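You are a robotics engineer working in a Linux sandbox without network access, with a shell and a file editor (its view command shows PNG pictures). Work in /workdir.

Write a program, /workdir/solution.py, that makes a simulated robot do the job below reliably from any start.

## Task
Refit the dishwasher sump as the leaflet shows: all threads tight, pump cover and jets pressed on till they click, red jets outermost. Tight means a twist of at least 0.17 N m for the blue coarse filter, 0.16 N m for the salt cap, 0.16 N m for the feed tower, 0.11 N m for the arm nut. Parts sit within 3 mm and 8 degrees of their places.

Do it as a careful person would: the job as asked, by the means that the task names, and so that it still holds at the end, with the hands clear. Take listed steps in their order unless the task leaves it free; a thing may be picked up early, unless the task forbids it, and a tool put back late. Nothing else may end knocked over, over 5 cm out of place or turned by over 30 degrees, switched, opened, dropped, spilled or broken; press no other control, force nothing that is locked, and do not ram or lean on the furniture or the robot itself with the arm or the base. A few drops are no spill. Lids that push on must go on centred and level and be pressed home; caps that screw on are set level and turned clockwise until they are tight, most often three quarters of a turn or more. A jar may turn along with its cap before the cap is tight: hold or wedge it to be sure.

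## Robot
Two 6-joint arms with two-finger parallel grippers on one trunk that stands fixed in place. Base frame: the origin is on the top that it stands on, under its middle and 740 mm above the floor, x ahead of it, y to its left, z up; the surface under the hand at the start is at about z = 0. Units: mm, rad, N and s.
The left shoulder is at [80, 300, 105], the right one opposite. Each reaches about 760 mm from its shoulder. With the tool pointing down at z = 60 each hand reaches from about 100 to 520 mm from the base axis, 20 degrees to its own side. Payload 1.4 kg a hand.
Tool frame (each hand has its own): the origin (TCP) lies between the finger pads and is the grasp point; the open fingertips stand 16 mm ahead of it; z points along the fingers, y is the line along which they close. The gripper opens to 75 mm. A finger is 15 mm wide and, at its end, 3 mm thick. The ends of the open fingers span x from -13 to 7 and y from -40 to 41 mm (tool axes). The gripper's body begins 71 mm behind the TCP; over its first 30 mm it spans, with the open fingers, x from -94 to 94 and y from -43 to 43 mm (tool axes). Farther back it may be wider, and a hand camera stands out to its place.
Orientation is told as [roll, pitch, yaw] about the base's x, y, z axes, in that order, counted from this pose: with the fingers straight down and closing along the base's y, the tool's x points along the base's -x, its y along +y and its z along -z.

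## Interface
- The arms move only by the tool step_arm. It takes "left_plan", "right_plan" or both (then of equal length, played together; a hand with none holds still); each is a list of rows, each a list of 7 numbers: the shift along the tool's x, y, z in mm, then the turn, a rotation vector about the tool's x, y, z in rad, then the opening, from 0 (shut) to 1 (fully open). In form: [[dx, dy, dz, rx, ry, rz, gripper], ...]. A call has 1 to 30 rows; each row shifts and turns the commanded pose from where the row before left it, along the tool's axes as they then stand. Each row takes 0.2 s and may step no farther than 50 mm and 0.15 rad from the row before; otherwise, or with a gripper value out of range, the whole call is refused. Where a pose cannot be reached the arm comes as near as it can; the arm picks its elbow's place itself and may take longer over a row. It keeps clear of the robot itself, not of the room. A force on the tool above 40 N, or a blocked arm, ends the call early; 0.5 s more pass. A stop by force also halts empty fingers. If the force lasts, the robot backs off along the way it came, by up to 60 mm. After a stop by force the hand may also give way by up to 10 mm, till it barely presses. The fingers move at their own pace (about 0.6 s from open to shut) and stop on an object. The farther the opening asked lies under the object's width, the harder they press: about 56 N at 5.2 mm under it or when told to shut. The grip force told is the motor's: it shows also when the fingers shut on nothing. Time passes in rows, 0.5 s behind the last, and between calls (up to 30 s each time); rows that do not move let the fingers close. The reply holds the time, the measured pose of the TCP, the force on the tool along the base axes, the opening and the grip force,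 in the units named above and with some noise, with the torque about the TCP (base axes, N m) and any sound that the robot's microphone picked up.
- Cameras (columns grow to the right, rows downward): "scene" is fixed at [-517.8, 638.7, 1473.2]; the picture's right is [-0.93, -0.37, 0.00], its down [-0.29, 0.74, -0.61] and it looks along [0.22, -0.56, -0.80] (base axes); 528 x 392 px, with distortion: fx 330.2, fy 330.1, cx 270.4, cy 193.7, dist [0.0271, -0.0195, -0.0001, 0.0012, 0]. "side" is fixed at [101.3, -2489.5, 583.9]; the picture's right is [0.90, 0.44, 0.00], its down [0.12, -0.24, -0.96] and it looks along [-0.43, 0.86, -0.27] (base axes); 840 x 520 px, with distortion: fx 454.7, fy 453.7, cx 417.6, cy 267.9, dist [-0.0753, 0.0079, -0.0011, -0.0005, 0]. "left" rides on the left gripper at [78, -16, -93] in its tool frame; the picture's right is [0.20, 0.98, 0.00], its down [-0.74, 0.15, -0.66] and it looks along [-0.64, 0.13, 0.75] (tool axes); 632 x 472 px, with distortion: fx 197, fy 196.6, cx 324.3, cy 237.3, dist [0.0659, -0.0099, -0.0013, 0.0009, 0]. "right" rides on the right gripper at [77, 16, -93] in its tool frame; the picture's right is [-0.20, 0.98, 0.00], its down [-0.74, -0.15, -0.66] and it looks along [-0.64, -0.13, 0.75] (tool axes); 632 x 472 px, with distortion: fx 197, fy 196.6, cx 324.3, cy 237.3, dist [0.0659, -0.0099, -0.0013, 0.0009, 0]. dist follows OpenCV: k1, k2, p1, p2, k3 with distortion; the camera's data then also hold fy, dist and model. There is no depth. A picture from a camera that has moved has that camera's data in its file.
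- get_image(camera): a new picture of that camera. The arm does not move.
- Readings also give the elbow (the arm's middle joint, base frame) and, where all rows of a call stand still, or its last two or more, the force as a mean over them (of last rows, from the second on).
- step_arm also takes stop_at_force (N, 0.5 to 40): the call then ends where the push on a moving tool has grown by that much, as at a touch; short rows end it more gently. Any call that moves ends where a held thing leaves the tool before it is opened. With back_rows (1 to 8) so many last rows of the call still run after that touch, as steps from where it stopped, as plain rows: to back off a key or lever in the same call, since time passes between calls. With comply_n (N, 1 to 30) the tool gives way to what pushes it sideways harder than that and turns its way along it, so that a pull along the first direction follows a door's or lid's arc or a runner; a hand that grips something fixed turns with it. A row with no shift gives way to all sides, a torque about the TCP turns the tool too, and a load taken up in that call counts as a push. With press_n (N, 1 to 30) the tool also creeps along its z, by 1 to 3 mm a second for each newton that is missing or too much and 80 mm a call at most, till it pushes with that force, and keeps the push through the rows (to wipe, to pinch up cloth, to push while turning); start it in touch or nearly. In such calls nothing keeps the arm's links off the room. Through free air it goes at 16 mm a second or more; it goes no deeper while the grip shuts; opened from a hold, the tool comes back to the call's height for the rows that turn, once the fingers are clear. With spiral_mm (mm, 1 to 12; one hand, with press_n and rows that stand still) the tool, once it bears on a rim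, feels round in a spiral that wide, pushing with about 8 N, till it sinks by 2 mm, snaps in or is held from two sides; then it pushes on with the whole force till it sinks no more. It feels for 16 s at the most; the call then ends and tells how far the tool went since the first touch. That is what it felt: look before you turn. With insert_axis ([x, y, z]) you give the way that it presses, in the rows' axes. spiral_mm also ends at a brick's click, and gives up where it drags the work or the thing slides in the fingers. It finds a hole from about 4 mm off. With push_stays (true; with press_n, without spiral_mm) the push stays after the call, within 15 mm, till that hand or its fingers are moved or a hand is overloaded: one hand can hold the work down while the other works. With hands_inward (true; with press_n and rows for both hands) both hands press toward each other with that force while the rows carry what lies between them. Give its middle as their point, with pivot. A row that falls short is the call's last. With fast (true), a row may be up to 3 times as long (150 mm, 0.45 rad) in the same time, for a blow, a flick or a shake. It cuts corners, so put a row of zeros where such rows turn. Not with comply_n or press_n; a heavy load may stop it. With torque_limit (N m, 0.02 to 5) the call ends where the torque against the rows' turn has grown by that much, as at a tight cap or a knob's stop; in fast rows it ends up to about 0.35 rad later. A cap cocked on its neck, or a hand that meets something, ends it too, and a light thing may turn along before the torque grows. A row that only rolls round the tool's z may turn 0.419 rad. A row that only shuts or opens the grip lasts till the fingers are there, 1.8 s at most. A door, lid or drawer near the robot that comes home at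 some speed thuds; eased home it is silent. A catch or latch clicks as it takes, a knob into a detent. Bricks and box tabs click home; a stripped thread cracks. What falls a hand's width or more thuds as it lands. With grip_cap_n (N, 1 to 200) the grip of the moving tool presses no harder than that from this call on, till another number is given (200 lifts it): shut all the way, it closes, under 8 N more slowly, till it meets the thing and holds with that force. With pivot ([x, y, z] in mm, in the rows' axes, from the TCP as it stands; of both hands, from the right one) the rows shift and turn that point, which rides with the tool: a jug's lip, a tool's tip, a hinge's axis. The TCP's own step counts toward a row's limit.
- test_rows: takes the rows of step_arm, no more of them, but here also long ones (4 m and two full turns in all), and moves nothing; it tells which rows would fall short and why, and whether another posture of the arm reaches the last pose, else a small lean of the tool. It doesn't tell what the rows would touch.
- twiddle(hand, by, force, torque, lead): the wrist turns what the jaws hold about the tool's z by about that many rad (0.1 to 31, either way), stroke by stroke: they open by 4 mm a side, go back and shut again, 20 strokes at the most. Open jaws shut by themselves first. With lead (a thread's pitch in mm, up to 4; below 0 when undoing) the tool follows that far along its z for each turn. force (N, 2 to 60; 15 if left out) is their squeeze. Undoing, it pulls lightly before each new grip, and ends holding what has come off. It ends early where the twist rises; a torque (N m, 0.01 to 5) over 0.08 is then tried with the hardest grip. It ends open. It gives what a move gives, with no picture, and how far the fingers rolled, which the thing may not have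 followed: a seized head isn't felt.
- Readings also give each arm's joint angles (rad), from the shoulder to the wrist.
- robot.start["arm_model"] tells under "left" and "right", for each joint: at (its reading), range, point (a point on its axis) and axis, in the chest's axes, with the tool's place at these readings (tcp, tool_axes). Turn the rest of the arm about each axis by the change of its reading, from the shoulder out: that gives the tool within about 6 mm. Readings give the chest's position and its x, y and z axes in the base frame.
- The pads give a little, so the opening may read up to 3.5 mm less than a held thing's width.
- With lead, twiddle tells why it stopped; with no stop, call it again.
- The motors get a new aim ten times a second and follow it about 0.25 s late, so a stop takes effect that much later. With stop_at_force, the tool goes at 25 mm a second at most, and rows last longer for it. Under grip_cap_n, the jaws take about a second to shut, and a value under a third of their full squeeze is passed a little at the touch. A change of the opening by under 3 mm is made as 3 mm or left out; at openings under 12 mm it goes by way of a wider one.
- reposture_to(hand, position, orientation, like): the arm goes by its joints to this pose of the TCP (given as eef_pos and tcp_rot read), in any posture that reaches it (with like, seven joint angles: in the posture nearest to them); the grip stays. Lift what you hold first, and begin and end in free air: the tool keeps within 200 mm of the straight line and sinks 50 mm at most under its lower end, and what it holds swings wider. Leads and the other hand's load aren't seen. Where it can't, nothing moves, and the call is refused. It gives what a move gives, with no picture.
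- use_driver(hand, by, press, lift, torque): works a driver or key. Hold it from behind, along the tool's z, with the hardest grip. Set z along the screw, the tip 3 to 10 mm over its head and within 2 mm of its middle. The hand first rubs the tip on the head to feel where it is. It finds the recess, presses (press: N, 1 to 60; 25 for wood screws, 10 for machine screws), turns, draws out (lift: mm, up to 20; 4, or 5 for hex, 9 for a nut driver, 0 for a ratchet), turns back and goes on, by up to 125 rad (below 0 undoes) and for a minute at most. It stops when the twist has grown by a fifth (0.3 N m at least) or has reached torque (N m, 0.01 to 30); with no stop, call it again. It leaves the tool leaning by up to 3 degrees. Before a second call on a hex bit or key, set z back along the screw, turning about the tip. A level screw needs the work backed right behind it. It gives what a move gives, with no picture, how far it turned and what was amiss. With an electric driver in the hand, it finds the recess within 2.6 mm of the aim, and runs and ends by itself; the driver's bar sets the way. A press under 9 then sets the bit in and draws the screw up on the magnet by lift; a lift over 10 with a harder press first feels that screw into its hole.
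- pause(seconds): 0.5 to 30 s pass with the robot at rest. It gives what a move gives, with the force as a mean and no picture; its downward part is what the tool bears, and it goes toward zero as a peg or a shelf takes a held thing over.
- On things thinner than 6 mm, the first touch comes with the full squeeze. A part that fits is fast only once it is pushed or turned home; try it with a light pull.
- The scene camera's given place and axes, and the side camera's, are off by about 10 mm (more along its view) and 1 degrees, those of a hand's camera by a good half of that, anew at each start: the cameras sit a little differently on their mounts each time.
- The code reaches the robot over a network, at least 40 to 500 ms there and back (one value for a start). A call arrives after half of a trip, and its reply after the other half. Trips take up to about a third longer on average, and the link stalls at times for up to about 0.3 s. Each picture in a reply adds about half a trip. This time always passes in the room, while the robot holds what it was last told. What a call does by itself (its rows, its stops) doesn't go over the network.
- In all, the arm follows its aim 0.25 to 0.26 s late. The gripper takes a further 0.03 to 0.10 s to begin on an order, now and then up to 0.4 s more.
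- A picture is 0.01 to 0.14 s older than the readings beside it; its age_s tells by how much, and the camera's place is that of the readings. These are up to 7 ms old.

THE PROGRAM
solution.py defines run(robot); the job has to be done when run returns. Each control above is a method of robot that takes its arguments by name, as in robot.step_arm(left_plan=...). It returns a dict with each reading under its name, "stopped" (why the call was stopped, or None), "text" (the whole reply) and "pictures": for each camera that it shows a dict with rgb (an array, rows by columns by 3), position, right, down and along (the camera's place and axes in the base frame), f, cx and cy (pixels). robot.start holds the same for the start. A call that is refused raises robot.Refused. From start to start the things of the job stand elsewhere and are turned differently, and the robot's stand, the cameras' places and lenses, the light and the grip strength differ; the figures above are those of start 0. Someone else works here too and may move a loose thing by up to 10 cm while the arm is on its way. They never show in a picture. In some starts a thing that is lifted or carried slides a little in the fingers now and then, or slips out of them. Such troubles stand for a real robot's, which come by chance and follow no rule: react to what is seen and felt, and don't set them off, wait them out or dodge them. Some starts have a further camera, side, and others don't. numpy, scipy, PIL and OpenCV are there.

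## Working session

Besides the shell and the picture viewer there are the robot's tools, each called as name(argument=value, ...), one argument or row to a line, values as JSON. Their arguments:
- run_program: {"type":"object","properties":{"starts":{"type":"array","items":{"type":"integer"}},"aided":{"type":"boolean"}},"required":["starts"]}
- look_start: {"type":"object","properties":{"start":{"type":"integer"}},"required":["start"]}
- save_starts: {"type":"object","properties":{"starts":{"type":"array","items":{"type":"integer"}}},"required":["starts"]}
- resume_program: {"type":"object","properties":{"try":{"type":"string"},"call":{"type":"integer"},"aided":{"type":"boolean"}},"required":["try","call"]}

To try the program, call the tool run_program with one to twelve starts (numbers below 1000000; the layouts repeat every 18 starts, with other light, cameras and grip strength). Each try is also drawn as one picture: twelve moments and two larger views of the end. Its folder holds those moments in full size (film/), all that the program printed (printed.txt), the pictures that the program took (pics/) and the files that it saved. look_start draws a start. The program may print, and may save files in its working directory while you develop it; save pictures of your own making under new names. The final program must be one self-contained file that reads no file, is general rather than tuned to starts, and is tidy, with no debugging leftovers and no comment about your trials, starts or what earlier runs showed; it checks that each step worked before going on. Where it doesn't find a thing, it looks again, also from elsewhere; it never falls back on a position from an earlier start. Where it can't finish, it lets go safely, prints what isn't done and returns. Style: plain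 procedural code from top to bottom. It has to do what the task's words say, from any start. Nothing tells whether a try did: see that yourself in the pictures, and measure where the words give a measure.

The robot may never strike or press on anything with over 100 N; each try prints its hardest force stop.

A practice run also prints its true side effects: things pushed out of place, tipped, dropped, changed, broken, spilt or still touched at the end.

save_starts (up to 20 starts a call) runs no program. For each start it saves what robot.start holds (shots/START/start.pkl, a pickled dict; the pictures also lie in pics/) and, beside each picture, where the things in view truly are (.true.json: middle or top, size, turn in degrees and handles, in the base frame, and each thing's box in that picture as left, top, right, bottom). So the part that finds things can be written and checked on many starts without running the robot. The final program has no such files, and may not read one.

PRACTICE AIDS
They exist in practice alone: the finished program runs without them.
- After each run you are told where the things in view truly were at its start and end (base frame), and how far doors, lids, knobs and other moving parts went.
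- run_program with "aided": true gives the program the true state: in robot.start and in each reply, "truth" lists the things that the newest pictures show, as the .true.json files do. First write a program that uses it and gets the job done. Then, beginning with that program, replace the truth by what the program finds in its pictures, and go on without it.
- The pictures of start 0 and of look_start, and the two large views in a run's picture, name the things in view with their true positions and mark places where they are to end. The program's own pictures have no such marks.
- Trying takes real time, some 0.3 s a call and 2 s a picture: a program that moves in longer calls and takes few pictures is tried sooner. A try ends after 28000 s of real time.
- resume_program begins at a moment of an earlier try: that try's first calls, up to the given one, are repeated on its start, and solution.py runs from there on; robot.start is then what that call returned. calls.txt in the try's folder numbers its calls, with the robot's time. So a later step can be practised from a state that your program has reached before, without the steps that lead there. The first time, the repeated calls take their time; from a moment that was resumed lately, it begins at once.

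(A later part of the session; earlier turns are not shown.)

```bash
cd /workdir; cat src/h_planning.py src/j_job.py
```

```text
from g_finding import *

# ---------------------------------------------------------------- choosing grasps and ways

# Points of the pads, in the tool frame, that a part's axis may pass through.
DEEP, TIP, CORNER = (-1.4, 0, 5), (1, 0, 11), (3.2, 0, 12.3)
TIP_CORNERS = np.array([(7.5, 0, 15.5), (-5, 0, 15.5)])
# Where a part is taken: half width, height of the lowest fingertip, place along the part, pad, greatest lean, cost.
GRIPS = {
    "sieve": [(29.8, 4.5, 0, TIP, 50, 0)],
    "strainer": [(18.2, 15.2, 0, TIP, 60, 0), (18.2, 6, 0, TIP, 180, .2)],
    "impeller": [(7, 15, 0, TIP, 115, 0)],
    "fine filter": [(23.1, 22, 0, DEEP, 180, 0), (23.1, 29, 0, TIP, 70, .2)],
    "pump cover": [(25.7, 10, 0, DEEP, 180, 0), (25.7, 19, 0, TIP, 60, .3)],
    "salt cap": [(26.5, 9, 0, DEEP, 180, 0), (26.5, 17, 0, TIP, 60, .3)],
    "coarse filter": [(25.2, 41, 0, TIP, 180, 0)],
    "tower": [(17.1, 50, 0, DEEP, 135, 0), (8.1, 70, 0, TIP, 135, 2)],
    "ring": [(16.2, 1.3, 0, CORNER, 50, 0)],
    "spray arm": [(23.1, 3, 0, TIP, 50, 0)] + [(16.3, 3, x, TIP, 50, .8) for x in (-45, 45)]
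                 + [(13.7, 3, x, TIP, 50, 2) for x in (-96, 96)],
    "nut": [(15.3, 5, 0, TIP, 180, 0)],
    "jet": [(7.9, 3.8, 0, TIP, 180, 0), (7.9, 4.8, 0, CORNER, 180, .3)],
}
SPINS = frame(turns(2, np.arange(24) * np.pi / 12))
BARRED = 1e3
# A part's place on the sump, the height of its foot there, that of the rim that it has to find,
# and the height at which it comes to bear before it is pressed or screwed down.
SEATS = {
    "sieve": (FILTER_SEAT, PLATE_TOP, 49.6, PLATE_TOP), "strainer": (SALT_SEAT, PLATE_TOP, 47.8, PLATE_TOP),
    "impeller": (PUMP_SEAT, PLATE_TOP, 52.5, PLATE_TOP), "fine filter": (FILTER_SEAT, PLATE_TOP, 50.5, PLATE_TOP),
    "pump cover": (PUMP_SEAT, PLATE_TOP, 61.8, 40), "salt cap": (SALT_SEAT, 35, 59.7, 44),
    "coarse filter": (FILTER_SEAT, 37, 76.8, 43), "tower": (TOWER_SEAT, 35, 47.5, 44),
    "ring": (TOWER_SEAT, 97.2, 138.8, 97.2), "spray arm": (TOWER_SEAT, 106, 138.8, 106),
    "nut": (TOWER_SEAT, 125, 138.8, 137),
}
# The twist, in N m, at which a thread is tight, and its pitch.
THREADS = {"salt cap": (0.16, 3), "coarse filter": (0.17, 6), "tower": (0.16, 3), "nut": (0.11, 2)}
SNAPS = ("pump cover", "jet")
# The height of a jet's foot on the spray arm, and the angle by which that arm tips on its bearing.
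JET_FOOT, PLAY = 16., 0.06
SUPPORTS = {"ring": "tower", "spray arm": "tower", "nut": "spray arm", "jet": "spray arm"}


def part_of(job, kind):
    return next(part for part in job.parts if part.kind == kind)


def seat_of(job, part):
    """Where a part belongs, going by what it sits on."""
    if part.kind == "jet":
        T = apply(part_of(job, "spray arm").T, (part.nipple, 0, JET_FOOT))
        return Record(T=frame(p=T), rim=T[2] + 8.6, bearing=T[2] + 2.5)
    at, foot, rim, bearing = SEATS[part.kind]
    centre = apply(job.sump, (*at, 0))
    if part.kind in SUPPORTS:
        under = part_of(job, SUPPORTS[part.kind]).T
        centre = apply(under, (rim - under[2, 3]) * UP)
    return Record(T=frame(p=(*centre[:2], foot)), rim=rim, bearing=bearing)


def grasps_of(part, arm):
    """The ways to hold a part: the tool's frames in the part's, the widths and the costs."""
    grasps = []
    for half, tip, along, pad, most, cost in GRIPS[part.kind]:
        for lean in np.radians([a for a in np.arange(-175, 181, 5) if abs(a) <= most and (abs(a) < 60 or a % 10 == 0)]):
            height = tip + max(3.5, ((TIP_CORNERS - pad) @ (np.sin(lean), 0, np.cos(lean))).max())
            grasps.append((tool_frame((along, 0, height), 0, lean), pad, 2 * half, cost))
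    if part.kind in ("jet", "fine filter", "coarse filter"):
        grasps += [(frame(turns(0, side * np.pi / 2), part.middle), (x, 0, 11), 2 * part.middle[2], 2)
                   for side in (1, -1) for x in (-2, 1, 4)]
    G, pads, widths, costs = map(np.array, zip(*grasps))
    G = shifted(G, -(G[:, :3, :3] @ pads[..., None])[..., 0])
    balls, radii = hand_balls(arm, 40)
    clear = clearance(apply(G, balls[radii > 5]), radii[radii > 5], [(part.shape, np.eye(4))], floor=False) > 5
    return G[clear], widths[clear], costs[clear]


def backed_off(T, distance):
    """Tool poses drawn back, half upward and half along the fingers."""
    return shifted(T, distance * unit(UP - T[..., :3, 2]))


def rest_pose(arm):
    return polar_pose(arm, *SURVEY[-1])


def surroundings(job, arm, without=None):
    """Everything that a hand has to keep clear of; the other hand is at rest."""
    other = rest_pose(next(a for a in job.arms.values() if a is not arm))
    return fixtures(job) + bodies(job, without) + [([box((-110, -60, -230), (110, 60, 20))], other)]


def strain(arm, T):
    """The cost of tool poses for the arm's limits."""
    room = ease(arm, T)
    return np.where(room > 0.03, 2 * np.clip(1 - room / 0.35, 0, 1) ** 2 + 60 * (0.08 - room).clip(0), BARRED)


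def pose_costs(job, arm, part, T, width, raised):
    """The cost of tool poses at a part, and of the raised ones from which they are reached."""
    costs = np.where((T[..., 2, 2] < 0.2) & (abs(T[..., 2, 1]) < 0.6), 0., BARRED)
    balls, radii = hand_balls(arm, width)
    free = costs < BARRED
    costs[free] = np.where((T[free][:, 2, :3] @ balls.T + T[free][:, 2, 3:] - radii).min(1) > 0.5, 0, BARRED)
    for poses in (T, raised):
        free = costs < BARRED
        costs[free] = np.maximum(costs[free], strain(arm, poses[free]))
    free = costs < BARRED
    if free.any():
        room = clearance(apply(T[free], balls), radii, surroundings(job, arm, part))
        wrist = np.abs(joints_to(arm, T[free])[:, 4:])
        costs[free] += np.where(room > 0.5, 1.5 * np.clip(1 - room / 3.5, 0, 1) ** 2, BARRED) + 0.1 * (wrist ** 2).sum(1)
    return costs


def level_spun(part, T):
    """A part's poses with all the turns about its axis that look alike."""
    if part.kind == "spray arm":
        return T[..., None, :, :] @ SPINS[::12]
    axis = T[..., :3, 2]
    side = unit(np.cross(UP, axis) + 1e-3 * EY)
    side = unit(side - axis * (side * axis).sum(-1, keepdims=True))
    return frame(np.stack([np.cross(side, axis), side, axis], -1), T[..., :3, 3])[..., None, :, :] @ SPINS


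def resting_costs(job, arm, part, places, G, widths):
    """Tool poses and costs for taking or leaving a part at places with grasps G, at the best turn for each."""
    poses, costs = np.zeros((len(places), len(G), 4, 4)), np.zeros((len(places), len(G)))
    for width, first in [(width, first) for width in set(widths) for first in range(0, len(places), 12)]:
        T = level_spun(part, places[first:first + 12])[:, None] @ G[None, widths == width, None]
        each = pose_costs(job, arm, part, T, min(width, 75), backed_off(T, 40))
        poses[first:first + 12, widths == width] = np.take_along_axis(T, each.argmin(-1)[..., None, None, None], 2)[:, :, 0]
        costs[first:first + 12, widths == width] = each.min(-1)
    return poses, costs


def seat_costs(job, arm, part, G, width):
    """For each grasp: the part's pose on its seat at the best turn, the cost, and the range of turn round it."""
    seat = seat_of(job, part)
    poses = frame(job.sump[:3, :3], seat.T[:3, 3]) @ SPINS
    T = poses[None] @ G[:, None]
    costs = pose_costs(job, arm, part, T, min(width + 9, 75), shifted(T, max(seat.rim + 12 - seat.T[2, 3], 35) * UP))
    costs += 0.6 * (np.arccos(-G[:, None, 2, 2].clip(-1, 1)) / 0.9) ** 2
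    if part.kind == "spray arm":
        costs += 1.5 * np.abs(SPINS[:, 0, 0]) ** 0.5
    span = np.zeros(costs.shape)
    if part.kind in THREADS:
        for k in range(1, 5):
            ends = np.maximum(np.roll(costs, k, 1), np.roll(costs, -k, 1))
            span += (span == k - 1) & (ends < np.minimum(costs + 1.5, BARRED))
        costs += np.array([BARRED, 4, 1.2, 0.3, 0])[span.astype(int)]
    best = costs.argmin(1)
    return poses[best], costs.min(1), span[np.arange(len(G)), best] * np.pi / 12


def free_places(job, part):
    """Resting poses on level ground, clear of other things, where a part can be put down to be taken anew."""
    spots = apply(job.board, [(x, y, 0) for x in range(-230, 80, 20) for y in range(-470, 481, 20)])
    reach = 20 if part.kind == "spray arm" else min(part.size, 40) + 8
    ring = reach * np.vstack([0 * UP, SPINS[::3, :3, 0]])
    under = ground(job, spots[:, None] + ring)
    spots[:, 2] = under[:, 0]
    obstacles = fixtures(job) + bodies(job, part)
    spots = spots[(np.ptp(under, axis=1) == 0) & (under[:, 0] <= BOARD_TOP) & (spots[:, 0] > 165)]
    spots = spots[clearance(spots[:, None] + 2 * ring + 14 * UP, 0, obstacles, floor=False) > 2]
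    chosen = [spots[norm(spots - apply(part.T, part.middle)).argmin()]]
    while len(chosen) < 14:
        chosen.append(spots[norm(spots[:, None] - chosen).min(1).argmax()])
    tilts = [t for t in part.tilts if t < 3 and t <= angle_between(part.T[:3, 2], UP) + 0.3]
    Rs = np.vstack([SPINS[:12 if part.kind == "spray arm" else 1, :3, :3] if t == 0 else SPINS[::3, :3, :3] @ turns(1, t)
                    for t in tilts])
    places = rested(job, part, frame(Rs, np.array(chosen)[:, None] - Rs @ part.middle).reshape(-1, 4, 4))
    outlines = apply(places, np.vstack([part.outline[::5], part.skin]))
    level = np.ptp(ground(job, outlines[:, None] + 8 * SPINS[::6, None, :3, 0]), axis=(1, 2)) == 0
    return places[level & (clearance(outlines + 12 * UP, 0, obstacles, floor=False) > 8)]


def pick_costs(job, part, G, openings):
    """Tool poses and costs for each hand to take a part with grasps G. Poses like those that have failed cost more."""
    picks, costs = map(np.vstack, zip(*[resting_costs(job, arm, part, part.T[None], G, openings) for arm in job.arms.values()]))
    for k, T in part.failed:
        costs[k] += 2 * np.exp(-norm((picks[k] - T)[:, :3, :3].reshape(-1, 9)) ** 2 / 0.1)
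    return picks, costs


def plan(job, part, gap):
    """The first move of the cheapest way to bring a part to its seat, putting it down in between where needed."""
    arms = list(job.arms.values())
    G, widths, own = grasps_of(part, arms[0])
    own = own + 2.5
    picks, costs = pick_costs(job, part, G, widths + 2 * gap)
    direct = np.array([seat_costs(job, arm, part, G, widths[0])[1] for arm in arms])
    onward, targets = direct, np.full(direct.shape, -1)
    if (costs + own + direct).min() > 6.5:
        places = free_places(job, part)
        stops = np.stack([resting_costs(job, arm, part, places, G, widths + 14)[1] for arm in arms], 1)
        stops += (0.5 * (places[:, 2, 2] < 0.9) + norm(places[:, :3, 3] - part.T[:3, 3]) / 1000)[:, None, None]
        for _ in range(4 * bool(len(places))):
            through = stops + (stops + own + onward).min((1, 2))[:, None, None]
            targets, onward = np.where(through.min(0) < direct, through.argmin(0), -1), np.minimum(through.min(0), direct)
    total = costs + own + onward
    k, g = np.unravel_index(total.argmin(), total.shape)
    note(job, "  plan", arms[k].name, total[k, g], "lean", np.degrees(np.arctan2(G[g, 0, 2], -G[g, 2, 2])), widths[g], "joints", joints_to(arms[k], picks[k, g]).round(2).tolist(), targets[k, g] >= 0)
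    if total[k, g] < BARRED:
        return Record(arm=arms[k], hand=k, pick=picks[k, g], width=widths[g], opening=min(widths[g] + 2 * gap, 75),
                      place=places[targets[k, g]] if targets[k, g] >= 0 else None)


def plan_askew(job, part):
    """A move into the open for a small part that lies where no proper grasp has room: the jaws take it across a slant."""
    R = (turns(0, np.radians([-55, -40, -25, 25, 40, 55]))[:, None] @ turns(1, np.arange(24) * np.pi / 12)).reshape(-1, 3, 3)
    extent = R[:, :, 1] @ (part.outline - part.middle).T
    centres = part.middle + R[:, :, 1] * (extent.max(1) + extent.min(1))[:, None] / 2
    G = np.vstack([frame(R, centres - R @ pad) for pad in (TIP, CORNER)])
    widths, places = np.tile(np.ptp(extent, axis=1).round(), 2), free_places(job, part)
    picks, costs = pick_costs(job, part, G, widths + 7)
    costs += 0.4 * (np.arange(len(G)) >= len(R)) + BARRED * (widths > 68)
    k, g = np.unravel_index(costs.argmin(), costs.shape)
    note(job, "  askew", k, costs[k, g], widths[g], picks[k, g, :3, :3])
    if costs[k, g] < BARRED and part.size < 40 and len(places):
        return Record(arm=list(job.arms.values())[k], hand=k, pick=picks[k, g], width=widths[g] - 2, opening=widths[g] + 7,
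                      place=places[0])


def look_poses(job, arm, part, point):
    """Two tool poses from which the hand's camera sees a place well and from different sides, and their cost.

    After setbacks with a part the choice is varied, so that a misleading view is not taken again and again.
    """
    bearing = np.arctan2(*(point - arm.base)[1::-1])
    rolls, pitches = np.radians([-100, -70, -35, 0, 35, 70, 100]), np.radians(range(-25, 66, 15))
    roll, pitch, x, z = [a.ravel() for a in np.meshgrid(rolls, pitches, (0, 30, 60), (55, 85, 125, 180))]
    T = tool_frame(point, bearing + roll, pitch)
    T = shifted(T, -T[:, :3, 0] * x[:, None] - T[:, :3, 2] * z[:, None])
    camera = T @ arm.mount
    sight = camera[:, :3, 3] - point
    off_axis = np.arccos(-(unit(sight) * camera[:, :3, 2]).sum(1)) + np.arctan2(min(part.size, 55) + 18, norm(sight))
    costs = (strain(arm, T) + abs(norm(sight) - 130 - part.size) / 70 + 3 * (unit(sight)[:, 2] - 0.85) ** 2
             + 0.15 * roll ** 2 + 10 * (off_axis - 0.78).clip(0) + 0.6 * min(part.setbacks, 3) * job.rng.random(len(T)))
    balls, radii = hand_balls(arm, 75)
    free = np.flatnonzero(costs < BARRED)
    obstacles = surroundings(job, arm) + [([stud(60, -20, 25)], frame(p=point))]
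    free = free[clearance(apply(T[free], balls), radii, obstacles) > 15]
    around = point + np.vstack([12 * SPINS[::6, :3, 0], 6 * SPINS[::6, :3, 0] - 5 * UP, 0 * UP])
    blockers = fixtures(job) + bodies(job, part)
    free = free[np.argsort(costs[free])[:60]]
    for i in free:
        costs[i] += 3 * np.mean(~unhidden(around, point + sight[i], blockers))
    if not len(free):
        return [], BARRED
    first = free[costs[free].argmin()]
    apart = norm(unit(sight[free]) - unit(sight[first]))
    second = free[(costs[free] + 8 * (0.35 - apart).clip(0) + 0.3 * abs(roll[free] - roll[first])).argmin()]
    return [T[first], T[second]], costs[first] + costs[second]


def way_to(job, arm, T, caution=1):
    """Joint readings along a short way to a pose that keeps the hand, and what it holds, clear of everything."""
    goal, t = joints_to(arm, T), np.linspace(0, 1, 21)[:, None]
    bumps = np.array([(0, -rise, fold, rise * level - fold * level, 0, 0)
                      for rise in (0, .07, .15, .25, .4, .6) for fold in (0, .2, .45, -.25) for level in (0, 1)])
    paths = []
    for wait in (0, 0.2):
        share = np.clip((t - wait) / (1 - 2 * wait), 0, 1)
        paths += list(arm.q + share * (goal - arm.q) + bumps[:, None] * np.minimum(1, 5 * np.minimum(t, 1 - t)))
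    paths = np.array(paths)
    paths = paths.clip(np.minimum(JOINT_LOW + 0.04, goal), np.maximum(JOINT_HIGH - 0.04, goal))
    poses = true_pose(arm, paths)
    balls, radii = hand_balls(arm, max(arm.opening, arm.width))
    if arm.load is not None:
        load = apply(arm.held, np.vstack([arm.load.outline[::4], arm.load.skin]))
        balls, radii = np.vstack([balls, load]), np.r_[radii, np.zeros(len(load))]
    costs = norm(np.diff(poses[..., :3, 3], axis=1)).sum(1) / 100
    for room, enough in ((clearance(apply(poses, balls), radii, surroundings(job, arm, arm.load)), 20),
                         (self_clearance(arm, paths, poses), 14 * caution)):
        wanted = np.minimum(enough, np.minimum(room[:, :1] + 60 * caution * t.T, room[:, -1:] + 60 * caution * (1 - t.T)))
        costs += ((wanted - room).clip(0) ** 2).max(1) / 15
    return paths[costs.argmin(), 1:]
from i_handling import *

# ---------------------------------------------------------------- the job


def install(job, part):
    note(job, "PART", part.name)
    job.clicks, upset = 0, False
    for _ in range(14):
        if clicked(job, part):
            part.T, part.seated, part.fast = seat_of(job, part).T, True, True
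        if part.seated and part.fast:
            return
        try:
            if upset:
                see_sump(job)
            upset = False
            (fasten if part.seated else bring)(job, part)
        except Setback as setback:
            print(part.name + ":", setback)
            note(job, "SETBACK", part.name, setback)
            part.setbacks, upset = part.setbacks + 1, True
            recover(job)
    raise Unfinished("the " + part.name + " could not be fitted")


def find_all(job):
    views = survey(job)
    for arm in job.arms.values():
        learn_grey(job, arm, views)
    find_parts(job, views, job.parts)


def fit_all(job):
    spray_arm, jets = part_of(job, "spray arm"), [part for part in job.parts if part.kind == "jet"]
    for part in job.parts:
        job.robot.keep(job)  # DEV
        if part.kind == "jet" and not part.seated:
            spray_arm.fast = abs(skew(job, spray_arm)) < 0.2
            install(job, spray_arm)
            used = [jet.nipple for jet in jets if jet.seated]
            free = [x for x in NIPPLES if (abs(x) > 100) == (part.colour == "red") and x not in used]
            part.nipple = min(free, key=lambda x: apply(spray_arm.T, x * EX)[1])
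        install(job, part)
    job.robot.keep(job)  # DEV
    see_sump(job)
    spray_arm.fast = False
    install(job, spray_arm)


def park(job):
    recover(job)
    for arm in job.arms.values():
        arm.opening = 75
        follow(job, arm, way_to(job, arm, rest_pose(arm)) if job.sump is not None else [joints_to(arm, rest_pose(arm))])


def run(robot):
    job = Record(robot=robot, arms={hand: new_arm(robot.start, hand) for hand in ("left", "right")},
                 parts=[new_part(*entry) for entry in PARTS], sump=None, board=None, drift=np.zeros((6, 6)), clicks=0,
                 origin=None, rng=np.random.default_rng(0))
    job = robot.resumed(job)  # DEV
    try:
        if job.sump is None: find_all(job)  # DEV
        # FINAL find_all(job)
        fit_all(job)
        twists = ["%s %.2f" % (part.name, part.twist) for part in job.parts if part.kind in THREADS]
        print("The sump is refitted. Twists in N m:", ", ".join(twists))
    except Exception as trouble:
        note(job, "TRACE", __import__("traceback").format_exc())
        print("Stopped:", trouble)
        print("Not done:", ", ".join(part.name for part in job.parts if not (part.seated and part.fast)))
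    try:
        park(job)
    except (Setback, robot.Refused) as trouble:
        print("The hands are not parked:", trouble)
```

View /workdir/tmp/a.png

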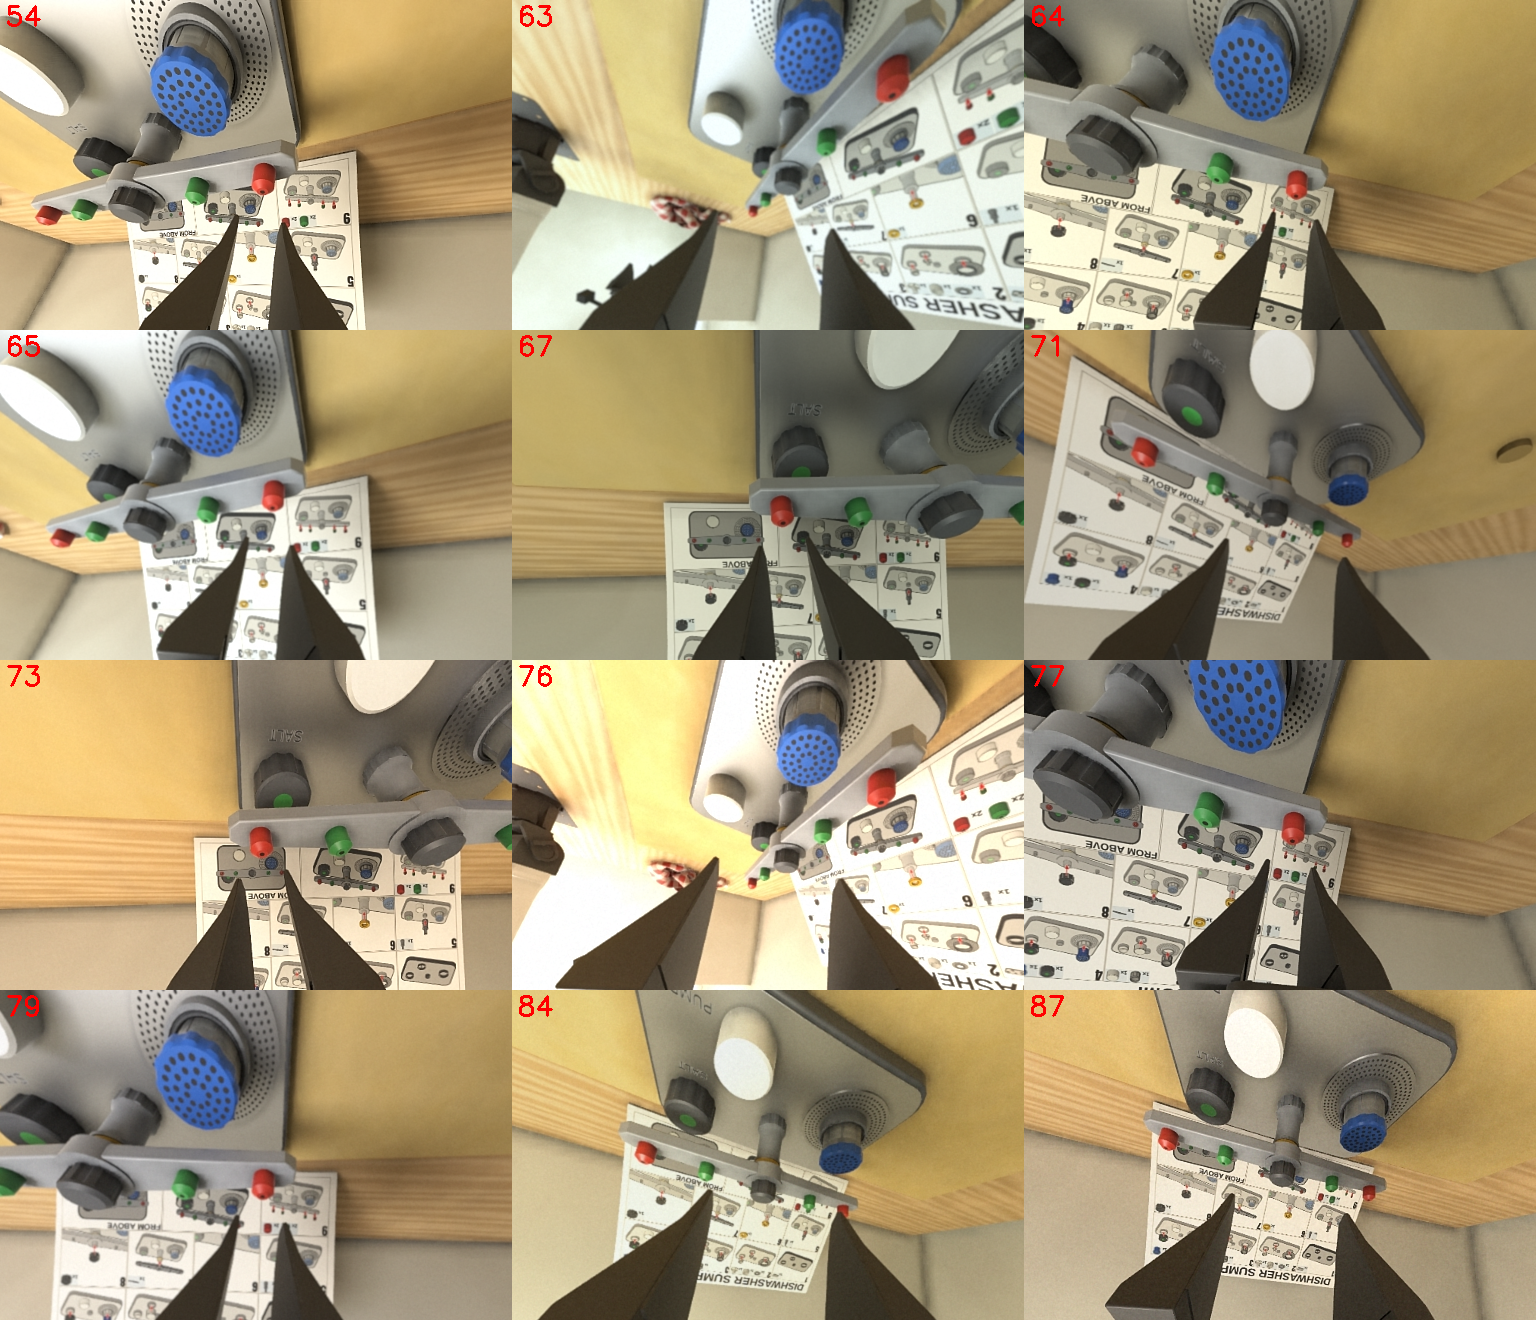

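```bash
cd /workdir; cat src/i_handling.py
```

```text
from h_planning import *

# ---------------------------------------------------------------- looking closely


def travel(job, arm, T):
    """Takes a hand through free air to a pose, once the other is at rest."""
    for other in job.arms.values():
        if other is not arm and norm(other.q - joints_to(other, rest_pose(other))) > 0.3:
            follow(job, other, way_to(job, other, rest_pose(other)))
    for caution in (1, 2, 4):
        reply = follow(job, arm, way_to(job, arm, T, caution))
        if norm(difference(true_pose(arm), T)[:3]) < 25 and not reply["stopped"]:
            return
    raise Setback("the hand did not get through")


def views_of(job, part, point):
    """Two close views of a place, by the hand that sees it best."""
    offers = [(arm, *look_poses(job, arm, part, point)) for arm in job.arms.values()]
    arm, poses, _ = min(offers, key=lambda o: o[2] + 0.5 * (norm(o[0].q - joints_to(o[0], rest_pose(o[0]))) < 0.3))
    arm.opening, views = 75, []
    for T in poses:
        travel(job, arm, T)
        views.append(look(job, arm))
    return views


def overview(job):
    views = []
    for arm in job.arms.values():
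        arm.opening = 75
        for place in SURVEY:
            travel(job, arm, polar_pose(arm, *place))
            views.append(look(job, arm))
            views[-1].slopes = None
    return views


def inspect(job, part):
    """Finds a part's pose from close by. Where it isn't, the search widens, up to the whole bench."""
    for least in (0.43, 0.4, 0.36):
        places, tried = [] if part.T is None else [apply(part.T, part.middle)], []
        places += part.places
        while places and len(tried) < 4:
            point = places.pop(0)
            if any(norm(point - p) < 25 for p in tried):
                continue
            tried.append(point)
            views = views_of(job, part, point)
            if views and norm((point - seat_of(job, part).T[:3, 3])[:2]) < 40 and see_on_seat(job, part, views):
                return
            found = seek(job, views, part, point, 50, 12) if views else []
            if found and 0.3 < found[0].score < 0.58:
                found = [fit_all_turns(job, views, part, found[0])]
            note(job, "  inspect", point, views and views[0].arm.name, [(f.score, apply(f.T, part.middle), np.degrees(angle_between(f.T[:3, 2], UP))) for f in found[:4]])
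            for view in views: snap(job, view, part, found[0].T if found else frame(p=point), "inspect %.2f" % (found[0].score if found else 0))  # DEV
            expected = found and part.score > 0.4 and norm(apply(found[0].T, part.middle) - apply(part.T, part.middle)) < 10
            if found and found[0].score > least - 0.1 * expected:
                part.T, part.score = learn_height(job, views[0], part, found[0].T), max(found[0].score, SURE + 0.01)
                return
            around = seek(job, views, part, point, 170) if views else []
            places = [apply(f.T, part.middle) for f in around[:1] if f.score > 0.3] + places
        find_parts(job, overview(job), [part])
    raise Unfinished("the " + part.name + " was not found")


def see_again(job, part, view, slack):
    """Corrects the pose of a part that has been seen, and makes sure that it is still there."""
    tilt = 0.015 if part.T[2, 2] > 0.998 else 0.05
    spread = [slack, slack, 1 + min(height_doubt(view, part.T[:3, 3]), slack), tilt, tilt, 0.06]
    others = mounted(job, part) + [([BOARD], shifted(job.board, -3 * UP))]
    tries = [fit([view], part.shape, part.T, belief(part.T, part.middle, spread), others, shift, (5, 3))
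             for shift in (0, int(3 * slack))]
    found = max(tries, key=lambda f: f.score + 0.3 * colour_contrast(view, part, f.T, f.T))
    contrast = colour_contrast(view, part, found.T, found.T)
    note(job, "  again", difference(found.T, part.T)[:3], found.score, found.count, contrast)
    snap(job, view, part, found.T, "again %.2f" % found.score)
    if found.count > 15 and (found.score < 0.33 or contrast < 0.1 and part.colour != "grey"):
        part.seated = False
        raise Setback("it is no longer where it was")
    part.T = found.T


def see_load(job, arm, view):
    """Finds how the part lies in the fingers: it can slide along the pads and pivot between them."""
    part, T = arm.load, view.tool @ arm.held
    pinch, found = apply(inverse(arm.held), 8 * UP), None
    for slack, angle in [(1, 0), (2, 0), (2, .2), (2, -.2), (2, .45), (2, -.45), (2, .7), (2, -.7)]:
        T0 = swung(T, apply(T, pinch), angle * view.tool[:3, 1])
        pivoting = 0.002 * min(part.size, 30) * slack
        prior = belief(T0, pinch, [2.5 * slack, 1.2, 2.5 * slack, .03, pivoting, .03], view.tool[:3, :3])
        other = fit([view], part.shape, T0, prior, mounted(job, part), 12 * (slack - 1), (6, 3))
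        other.score -= 6 * abs(angle) / max(part.size, 20)
        if found is None or other.score > found.score + max(0.04, 6 / (1 + found.count)):
            found = other
        if found.score > 0.6:
            break
    note(job, "  load", difference(inverse(view.tool) @ found.T, arm.held) * (1, 1, 1, 57.3, 57.3, 57.3), found.score, found.count, "y", (inverse(view.tool) @ found.T)[1, 3])
    snap(job, view, part, found.T, "load %.2f" % found.score)
    if found.score > 0.3:
        part.T, arm.held = found.T, inverse(view.tool) @ found.T


def see_support(job, part, view):
    """Corrects the pose of the tower or the spray arm, for a part that goes on it; tells whether that was seen."""
    if part.kind not in SUPPORTS:
        return True
    under = part_of(job, SUPPORTS[part.kind])
    others = mounted(job, under) + [(part.shape, part.T)] * (part.T is not None and not part.seated)
    T0 = frame(upright(under.T), apply(job.sump, (*TOWER_SEAT, SEATS[under.kind][1])))
    prior = [1.5, 1.5, 1, .01, .01]
    tries = [fit([view], under.shape, T0, prior + [0.02], others, reaches=reaches) for reaches in ((3,), (8, 4))]
    for angle in sorted(np.arange(-7, 9) * np.pi / 16, key=abs) * (under.kind == "spray arm"):
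        if max(f.score for f in tries) < 0.5:
            tries.append(fit([view], under.shape, T0 @ frame(turns(2, angle)), prior + [0.1], others, reaches=(16, 8, 4)))
    found = max(tries, key=lambda f: f.score)
    note(job, "  support", difference(found.T, T0) * (1, 1, 1, 57.3, 57.3, 57.3), found.score, found.count, len(tries))
    snap(job, view, under, found.T, "support %.2f" % found.score)
    move_seated(job, under, found.T if found.score > 0.37 else T0)
    return found.score > 0.37


def see_sump(job):
    """Looks at the sump anew, which may have been pushed, and at the spray arm, which turns freely."""
    spray_arm = part_of(job, "spray arm")
    allow_drift(job, 2)
    for view in views_of(job, spray_arm, apply(job.sump, 60 * UP))[1:]:
        if spray_arm.seated:
            see_support(job, part_of(job, "jet"), view)


def upright(T):
    return turn(aligning(T[:3, 2], UP)) @ T[:3, :3]


def move_seated(job, part, T):
    """Notes a new pose of a part on the sump; the jets go along with the spray arm."""
    for jet in job.parts:
        if jet.kind == "jet" and jet.seated and part.kind == "spray arm":
            jet.T = T @ inverse(part.T) @ jet.T
    part.T = T


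def skew(job, part):
    """The angle by which the spray arm is off the sump's long axis."""
    x, y, _ = job.sump[:3, :3].T @ part.T[:3, 0]
    return np.arctan2(y, x) % np.pi - np.pi / 2


def see_on_seat(job, part, views):
    """Tells whether a part is seen at its seat, and notes whether it sits there centred, level and low enough."""
    see_support(job, part, views[0])
    seat, others = seat_of(job, part), mounted(job, part)
    last = seat.T if part.T is None else part.T
    swing = .15 if part.kind == "spray arm" else .01
    heights = {seat.T[2, 3], seat.bearing, np.clip(last[2, 3], seat.T[2, 3], seat.rim)}
    snug = max((fit(views, part.shape, frame(upright(last), (*seat.T[:2, 3], z)), [.8, .8, 3, .015, .015, swing], others,
                    reaches=(5, 3)) for z in heights), key=lambda f: f.score)
    free = max((fit(views, part.shape, T, belief(T, part.middle, [5, 5, 5, .2, .2, swing]), others, reaches=(10, 5, 3),
                    seed=seed) for T in (snug.T, last) for seed in range(2)), key=lambda f: f.score)
    found = snug if snug.score > free.score - 0.08 else free
    depths = np.arange(-9, 10.)[:, None] * (found is free and len(views) == 1)
    feet = found.T[:3, 3] + depths * unit(found.T[:3, 3] - views[0].T[:3, 3])
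    miss = norm(feet - feet.clip(seat.T[:3, 3] - 2 * UP, (*seat.T[:2, 3], seat.bearing + 1))).min()
    note(job, "  on seat", "snug", snug.T[:3, 3] - seat.T[:3, 3], snug.score, "free", free.T[:3, 3] - seat.T[:3, 3], np.degrees(angle_between(free.T[:3, 2], UP)), free.score, snug.count, "miss", miss)
    snap(job, views[0], part, found.T, "seat %.2f" % found.score)
    coloured = part.colour == "grey" or max(colour_contrast(v, part, found.T, found.T) for v in views) > 0.15
    seen = found.score > 0.4 and coloured
    part.seated = seen and miss < 2.8 and angle_between(found.T[:3, 2], UP) < 0.12
    if seen:
        move_seated(job, part, snug.T if part.seated else found.T)
        part.score = 1.
    return seen


# ---------------------------------------------------------------- taking and putting down


def close_on(job, arm, part, G, width, tolerance=1.5):
    """Brings the open hand to the grasp G on a part, and shuts it."""
    opening = arm.opening
    settle(job, arm, part.T @ G, 8 * UP, tolerance, 3)
    miss = apply(inverse(true_pose(arm)), apply(part.T @ G, 8 * UP)) - 8 * UP
    if norm(miss) > 3: note(job, "  far", miss, "q", arm.q * 100, "want", joints_to(arm, part.T @ G) * 100, "aim", arm.aim * 100, "F", arm.force)  # DEV
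    if norm(miss) > 5.5:
        raise Setback("the hand did not get down to it")
    set_grip(job, arm, 0)
    note(job, "  grip", arm.name, "miss", miss, "width", arm.width, width, "F", arm.force)
    if not -5.8 < arm.width - width < 2.5:
        set_grip(job, arm, opening)
        raise Setback("the fingers did not close on it as they should")
    arm.load, arm.held = part, shifted(inverse(G), miss * (1, 0, 1))


def grip(job, arm, part, T, width, opening, above):
    """Closes a hand on a part, aiming anew by a look from above and by one from right at it."""
    G, arm.opening = inverse(part.T) @ T, opening
    travel(job, arm, above)
    see_again(job, part, look(job, arm), 2 if part.seated else 6)
    glide(job, arm, part.T @ G, 12)
    if not part.seated:
        see_again(job, part, look(job, arm), 2.5)
    close_on(job, arm, part, G, width)


def held_down(job, arm):
    """Tells by a light pull whether the load is fast to what it sits on."""
    follow(job, arm, [arm.q], down=0)
    T = true_pose(arm)
    glide(job, arm, shifted(T, 7 * UP), down=0)
    note(job, "    pull", (true_pose(arm) - T)[:3, 3], "F", arm.force)
    return true_pose(arm)[2, 3] < T[2, 3] + 2.5


def lift(job, arm):
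    """Raises the load clear of what it rests on, and sees how it lies in the fingers."""
    part, seat = arm.load, seat_of(job, arm.load)
    on_seat = norm((part.T - seat.T)[:2, 3]) < 15
    if on_seat and part.T[2, 3] < seat.rim + 3 and held_down(job, arm):
        part.seated = True
        let_go(job, arm, lambda T: shifted(T, 35 * UP))
        raise Setback("it has caught on its seat")
    part.seated, T = False, true_pose(arm)
    rise = max(14, seat.rim + 10 - part.T[2, 3]) if on_seat else 14
    end = backed_off(shifted(T, (rise - 14) * UP), 40)
    follow(job, arm, line(arm, T, shifted(T, rise * UP)) + [joints_to(arm, end)], 14)
    see_load(job, arm, look(job, arm))


def pick(job, part, move):
    part.failed.append((move.hand, move.pick))
    grip(job, move.arm, part, move.pick, move.width, move.opening, backed_off(move.pick, 40))
    job.origin = part.T
    lift(job, move.arm)
    part.failed.pop()


def lower(job, arm, P, least):
    """Lowers the load, turned as P and over its place, until it is held up or its foot is at the least height."""
    goal = arm.load.T[2, 3]
    while goal > least and arm.load.T[2, 3] < goal + 2.5:
        goal = max(min(arm.load.T[2, 3], goal) - 7, least)
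        glide(job, arm, shifted(P, (goal - P[2, 3]) * UP) @ inverse(arm.held), 4, down=0)
        note(job, "    lower", goal - P[2, 3], (arm.load.T - P)[:3, 3], "F", arm.force)


def let_go(job, arm, away):
    """Eases the push, opens, and draws the hand back to a pose that the function gives."""
    follow(job, arm, [arm.q], down=1)
    arm.load = None
    set_grip(job, arm, arm.width + 12)
    glide(job, arm, away(true_pose(arm)), 16)


def set_down(job, arm, P):
    """Lowers the load from over a resting pose until the ground bears it, and lets go."""
    part = arm.load
    glide(job, arm, shifted(P, 4 * UP) @ inverse(arm.held), 12)
    lower(job, arm, P, P[2, 3] - 17)
    let_go(job, arm, lambda T: backed_off(T, 45))
    part.T, part.places = rested(job, part, part.T), []


def put_down(job, arm, places):
    """Sets the load down on the best of some resting poses that the hand can reach, or nearly reach."""
    part, G = arm.load, inverse(arm.held)
    for rise in (0, 2, 5):
        poses, costs = resting_costs(job, arm, part, shifted(places, rise * UP), G[None], np.array([arm.width + 9]))
        costs = costs[:, 0] + 0.5 * (places[:, 2, 2] < 0.9) + 1.5 * (np.arange(len(places)) > 0)
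        if costs.min() < BARRED:
            P = poses[costs.argmin(), 0] @ arm.held
            note(job, "  put down", rise, P[:3, 3], np.degrees(angle_between(P[:3, 2], UP)), costs.min())
            travel(job, arm, backed_off(P @ G, 25))
            see_load(job, arm, look(job, arm))
            set_down(job, arm, P)
            return
    raise Setback("it cannot be put down as it is held")


# ---------------------------------------------------------------- fitting


def wiggle(job, arm, P, radius):
    """Rubs the load round a small circle, so that it drops over the rim that holds it up."""
    T = shifted(P, (arm.load.T[2, 3] - P[2, 3]) * UP) @ inverse(arm.held)
    circle = np.vstack([radius * SPINS[::3, :3, 0], radius * EX, 0 * EX])
    follow(job, arm, joints_to(arm, shifted(T, circle)), 0.75 * radius, down=5)
    note(job, "    wiggle", radius, (arm.load.T - P)[:3, 3], "F", arm.force)


def rub_down(job, arm, P):
    """Lowers the load, rubbing it round where it is held up; tells whether it has got down onto its seat."""
    part, seat = arm.load, seat_of(job, arm.load)
    for radius in (1, 2.5, 4.5, 2.5, 0):
        lower(job, arm, P, seat.bearing - 4)
        if part.T[2, 3] < min(seat.bearing + 2.5, seat.rim - 4) or not radius:
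            return part.T[2, 3] < seat.bearing + 3
        wiggle(job, arm, P, radius)


def tipping(T, x):
    """How the spray arm turns from the pose T once a push on the nipple at x has taken up the play of its bearing."""
    return PLAY * np.sign(x) * T[:3, 1]


def slip_over(job, arm, P):
    """Lowers a jet and sees whether it is over its nipple. If it stands on top, that tells how far it is from the camera."""
    part, under = arm.load, part_of(job, "spray arm")
    lower(job, arm, P, P[2, 3] - PLAY * abs(part.nipple) - 1)
    wiggle(job, arm, P, 1.2)
    view = make_view(take_picture(job, arm), np.eye(4))
    place_view(arm, view)
    sight, before = unit(part.T[:3, 3] - view.T[:3, 3]), part.T
    see_load(job, arm, view)
    x, y, _ = apply(inverse(under.T), part.T[:3, 3])
    poses = [under.T @ frame(turns(2, angle)) for angle in (0, y / x)]
    found = max((fit([view], under.shape, swung(T, apply(T, 9 * UP), tipping(T, x)), [1.5, 1.5, 1.5, .02, .02, .03],
                     mounted(job, under) + [(part.shape, part.T)], reaches=reaches)
                 for T in poses for reaches in ((3,), (10, 5, 3))), key=lambda f: f.score)
    snap(job, view, under, found.T, "tipped %.2f" % found.score)
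    if found.score < 0.37:
        return False
    move_seated(job, under, frame(upright(found.T), under.T[:3, 3]))
    foot, depth = apply(found.T, (part.nipple, 0, JET_FOOT)), np.clip(sight @ (before - part.T)[:3, 3], -4, 4)
    misses = part.T[:3, 3] + depth * sight - foot - np.linspace(0, 3, 7)[:, None] * found.T[:3, 2]
    along = misses @ sight
    doubt = np.hypot(along / 2.5, norm(misses - along[:, None] * sight) / 0.6).min()
    if doubt > 3:
        depth = np.clip(depth + (8.6 - misses[0, 2]) * sight[2] / (sight[2] ** 2 + 0.04), -4, 4)
    note(job, "  slip", misses[0], "sight", sight * 100, "doubt", doubt, "depth", depth, "score", found.score, "tilt", np.degrees(angle_between(found.T[:3, 2], UP)))
    part.T = shifted(part.T, depth * sight)
    arm.held = inverse(view.tool) @ part.T
    return doubt <= 3


def insert(job, arm):
    """Puts the load on its seat. Returns its pose there in the middle of a stroke, and the range of turn round that."""
    part = arm.load
    (P,), (cost,), (span,) = seat_costs(job, arm, part, shifted(inverse(arm.held), 2.5 * UP)[None], arm.width)
    if cost >= BARRED:
        raise Setback("it cannot be fitted as it is held")
    R = P[:3, :3] @ turns(2, span)
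    if part.kind == "jet":
        R = turn(tipping(part_of(job, "spray arm").T, part.nipple)) @ R
    for attempt in range(4):
        seat = seat_of(job, part)
        T = frame(R, (*seat.T[:2, 3], seat.rim + 9)) @ inverse(arm.held)
        if attempt:
            glide(job, arm, shifted(true_pose(arm), (seat.rim + 7 - part.T[2, 3]) * UP), 10, down=0)
        (glide if attempt else travel)(job, arm, T)
        view = look(job, arm)
        if not (attempt and part.kind == "jet"):
            see_load(job, arm, view)
        see_support(job, part, view)
        seat = seat_of(job, part)
        P = frame(R, seat.T[:3, 3])
        T = shifted(P, (seat.rim + 3.5 - P[2, 3]) * UP) @ inverse(arm.held)
        if ease(arm, T) < 0:
            raise Setback("it has slid too far in the fingers")
        glide(job, arm, T)
        settle(job, arm, T, arm.held[:3, 3], 0.8, 5)
        note(job, "  hover", (part.T - P)[:3, 3], np.degrees(angle_between(part.T[:3, 2], UP)), "rim", seat.rim - P[2, 3], "bearing", seat.bearing - P[2, 3])
        part.seated = (slip_over if part.kind == "jet" else rub_down)(job, arm, P) or clicked(job, part)
        allow_drift(job, 0.7)
        if part.seated:
            return frame(R @ turns(2, -span), (*seat.T[:2, 3], min(part.T[2, 3], seat.bearing))), span
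    raise Setback("it does not go onto its seat")


def arc(arm, P, G, first, last):
    """Joint readings that take the grasp G round a part's axis, from one angle to another counted from its pose P."""
    return joints_to(arm, P @ frame(turns(2, np.linspace(first, last, int(abs(last - first) / 0.1) + 2)[1:])) @ G)


def stroke(job, arm, P, span):
    """Turns the load clockwise through one stroke, in small steps once it resists; tells whether it is tight."""
    part, at = arm.load, span
    while at > 0.05 - span:
        goal, limit = (at - 0.07, {}) if part.firm else (-span, {"torque_limit": 0.15})
        reply = follow(job, arm, arc(arm, P, inverse(arm.held), at, goal), down=4, **limit)
        now = turn_vector(part.T[:3, :3] @ P[:3, :3].T)[2]
        part.turned = getattr(part, "turned", 0) + at - (now if reply["stopped"] else goal)  # DEV
        at = now if reply["stopped"] else goal
        twist = arm.torque[2] + np.cross(true_pose(arm)[:3, 3] - P[:3, 3], arm.force)[2] / 1000
        note(job, "    stroke", np.degrees(part.turned), np.degrees([at, now]), "tz", twist, "F", arm.force, (part.T - P)[:3, 3], bool(reply["stopped"]))
        part.twist = twist - np.median(part.idle)
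        part.firm = part.firm + 1 if reply["stopped"] or part.twist > 0.12 else 0
        if part.twist > 2.3 * THREADS[part.kind][0] or part.firm > 9:
            return True
        if not part.firm:
            part.idle.append(twist)
    return False


def tighten(job, arm, P, span, G, width):
    """Screws the load down stroke by stroke; tells whether it has come up tight."""
    part, seat = arm.load, seat_of(job, arm.load)
    pitch = THREADS[part.kind][1]
    for count in range(int(((seat.bearing - seat.T[2, 3]) / pitch + 1.5) * np.pi / span)):
        if stroke(job, arm, P, span):
            return True
        follow(job, arm, [arm.q], down=1)
        P[2, 3] = max(P[2, 3] - pitch * span / np.pi, seat.T[2, 3] - 1)
        arm.load, part.T = None, P @ frame(turns(2, span))
        set_grip(job, arm, min(width + 12, 75))
        follow(job, arm, arc(arm, P, G, -span, span), 46)
        if count % 5 == 3:
            see_again(job, part, look(job, arm), 1)
            P[:3, 3] = part.T[:3, 3]
            part.T = P @ frame(turns(2, span))
        close_on(job, arm, part, G, width, 2)
    return False


def clicked(job, part):
    return part.kind in SNAPS and job.clicks > 0


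def press_home(job, arm):
    """Pushes the load down harder and harder until it clicks."""
    part, q = arm.load, arm.q
    part.presses += 1
    for force in (9, 14, 19, 24, 30):
        if not clicked(job, part):
            follow(job, arm, [q], down=force)
            note(job, "    press", force, (part.T - seat_of(job, part).T)[:3, 3], "F", arm.force, job.clicks)


def leave_seated(job, arm):
    """Lets go of the load on its seat, and makes sure that it sits there: by its click, by a look, or by two more."""
    part = arm.load
    let_go(job, arm, lambda T: shifted(T, 35 * UP))
    allow_drift(job, 1.5 if part.kind in THREADS else 0.5)
    see_on_seat(job, part, [look(job, arm)])
    if clicked(job, part):
        part.T, part.seated, part.fast = seat_of(job, part).T, True, True
    if not part.seated:
        see_on_seat(job, part, views_of(job, part, apply(seat_of(job, part).T, part.middle)) or [look(job, arm)])
    if not part.seated:
        part.fast = False
        raise Setback("it does not sit on its seat")


def seat_load(job, arm):
    """Puts the load on its seat, starts its thread or presses it home, and lets go."""
    part = arm.load
    P, span = insert(job, arm)
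    part.turned = 0  # DEV
    part.firm, part.idle, part.presses = 0, [0.06], 0
    if part.kind in THREADS:
        stroke(job, arm, P, span)
    elif part.kind in SNAPS and true_pose(arm)[2, 2] < -0.65:
        press_home(job, arm)
    leave_seated(job, arm)


def bring(job, part):
    """Takes a part to its seat, or to a place from which it can be taken better."""
    inspect(job, part)
    if part.seated:
        return
    move = plan(job, part, 7) or plan(job, part, 3.5) or plan_askew(job, part)
    if move is None:
        raise Setback("no hand can take it where it lies")
    arm = move.arm
    pick(job, part, move)
    if move.place is not None:
        put_down(job, arm, np.vstack([move.place[None], free_places(job, part)]))
    else:
        seat_load(job, arm)


def take_seated(job, part):
    """Grips a part on its seat in the way that suits turning or pressing it best."""
    G, widths, own = grasps_of(part, job.arms["left"])
    offers = [(arm, *seat_costs(job, arm, part, G, widths[0])) for arm in job.arms.values()]
    costs = np.array([costs + own for _, _, costs, _ in offers])
    k, g = np.unravel_index(costs.argmin(), costs.shape)
    if costs.min() >= BARRED:
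        raise Unfinished("no hand can work on the " + part.name)
    arm, P, span = offers[k][0], frame(offers[k][1][g, :3, :3], part.T[:3, 3]), offers[k][3][g]
    part.T = P @ frame(turns(2, span))
    grip(job, arm, part, part.T @ G[g], widths[g], min(widths[g] + 14, 75), shifted(part.T @ G[g], 35 * UP))
    P[:3, 3] = part.T[:3, 3]
    return arm, P, span, G[g], widths[g]


def straighten(job, part):
    """Turns the spray arm by a nipple or a jet until it lies along the sump, which then bears the push on the jets."""
    jets = {jet.nipple: jet for jet in job.parts if jet.kind == "jet" and jet.seated}
    G = grasps_of(part_of(job, "jet"), job.arms["left"])[0]
    G, offers = (SPINS[:, None] @ G[G[:, 2, 2] < -0.6][::2]).reshape(-1, 4, 4), []
    for x, share, arm in [(x, share, arm) for x in NIPPLES for share in (1, 0.5) for arm in job.arms.values()]:
        angles, width = -skew(job, part) * share * np.linspace(0, 1, 3), 15.8 if x in jets else 7.6
        T = (part.T @ frame(turns(2, angles)) @ frame(p=(x, 0, JET_FOOT - 1.3 * (x not in jets))))[:, None] @ G
        costs = pose_costs(job, arm, jets.get(x), T, width + 14, shifted(T, 35 * UP)).max(0) + G[:, 2, 2]
        offers.append((costs.min() + 9 * (1 - share) + 60 / abs(x), arm, T[0, costs.argmin()], angles[-1], width))
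    cost, arm, T, angle, width = min(offers, key=lambda o: o[0])
    if cost > BARRED / 2:
        raise Setback("no hand can turn it")
    note(job, "  straighten", arm.name, cost, np.degrees(angle), T[:3, 3])
    grip(job, arm, part, T, width, width + 14, shifted(T, 35 * UP))
    before = part.T
    follow(job, arm, arc(arm, before, inverse(arm.held), 0, angle), 14, down=0)
    after, part.T = part.T, before
    move_seated(job, part, after)
    leave_seated(job, arm)


def fasten(job, part):
    """Screws or presses home a part that sits on its seat. One that stays loose is set on anew."""
    if part.kind == "spray arm":
        part.fast = abs(skew(job, part)) < 0.1
        if not part.fast:
            straighten(job, part)
    elif part.kind in THREADS:
        arm, *hold = take_seated(job, part)
        if tighten(job, arm, *hold):
            leave_seated(job, arm)
            part.fast = part.T[2, 3] < seat_of(job, part).T[2, 3] + 3 + 1.5 * part.checked
            part.firm, part.checked = 1, True
        else:
            lift(job, arm)
            seat_load(job, arm)
    elif part.kind in SNAPS:
        arm = take_seated(job, part)[0]
        if part.presses < 4:
            press_home(job, arm)
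            leave_seated(job, arm)
        else:
            lift(job, arm)
            seat_load(job, arm)
    else:
        part.fast = True


def recover(job):
    """Frees both hands after a setback; what they still hold is put down."""
    for arm in job.arms.values():
        part = arm.load
        if part and arm.width > 3 and not (part.seated or clicked(job, part)):
            for way in (lay_aside, drop_gently):
                try:
                    if arm.load and arm.width > 3:
                        way(job, arm)
                except Setback:
                    pass
        if arm.load:
            arm.load = None
            if not part.seated:
                part.score, part.T, part.places = 0., rested(job, part, part.T), []
            set_grip(job, arm, max(arm.width + 12, 30))
        if true_pose(arm)[2, 3] < 190:
            glide(job, arm, backed_off(true_pose(arm), 35), 12)


def lay_aside(job, arm):
    if arm.load.T[2, 3] < seat_of(job, arm.load).rim + 10:
        lift(job, arm)
    put_down(job, arm, np.vstack([free_places(job, arm.load), job.origin[None]]))


def drop_gently(job, arm):
    """Lets go of the load just over the place that it came from, however it is held."""
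    part = arm.load
    P = rested(job, part, shifted(part.T, apply(job.origin, part.middle) - apply(part.T, part.middle)))
    follow(job, arm, way_to(job, arm, shifted(P, 25 * UP) @ inverse(arm.held)))
    set_down(job, arm, P)
```

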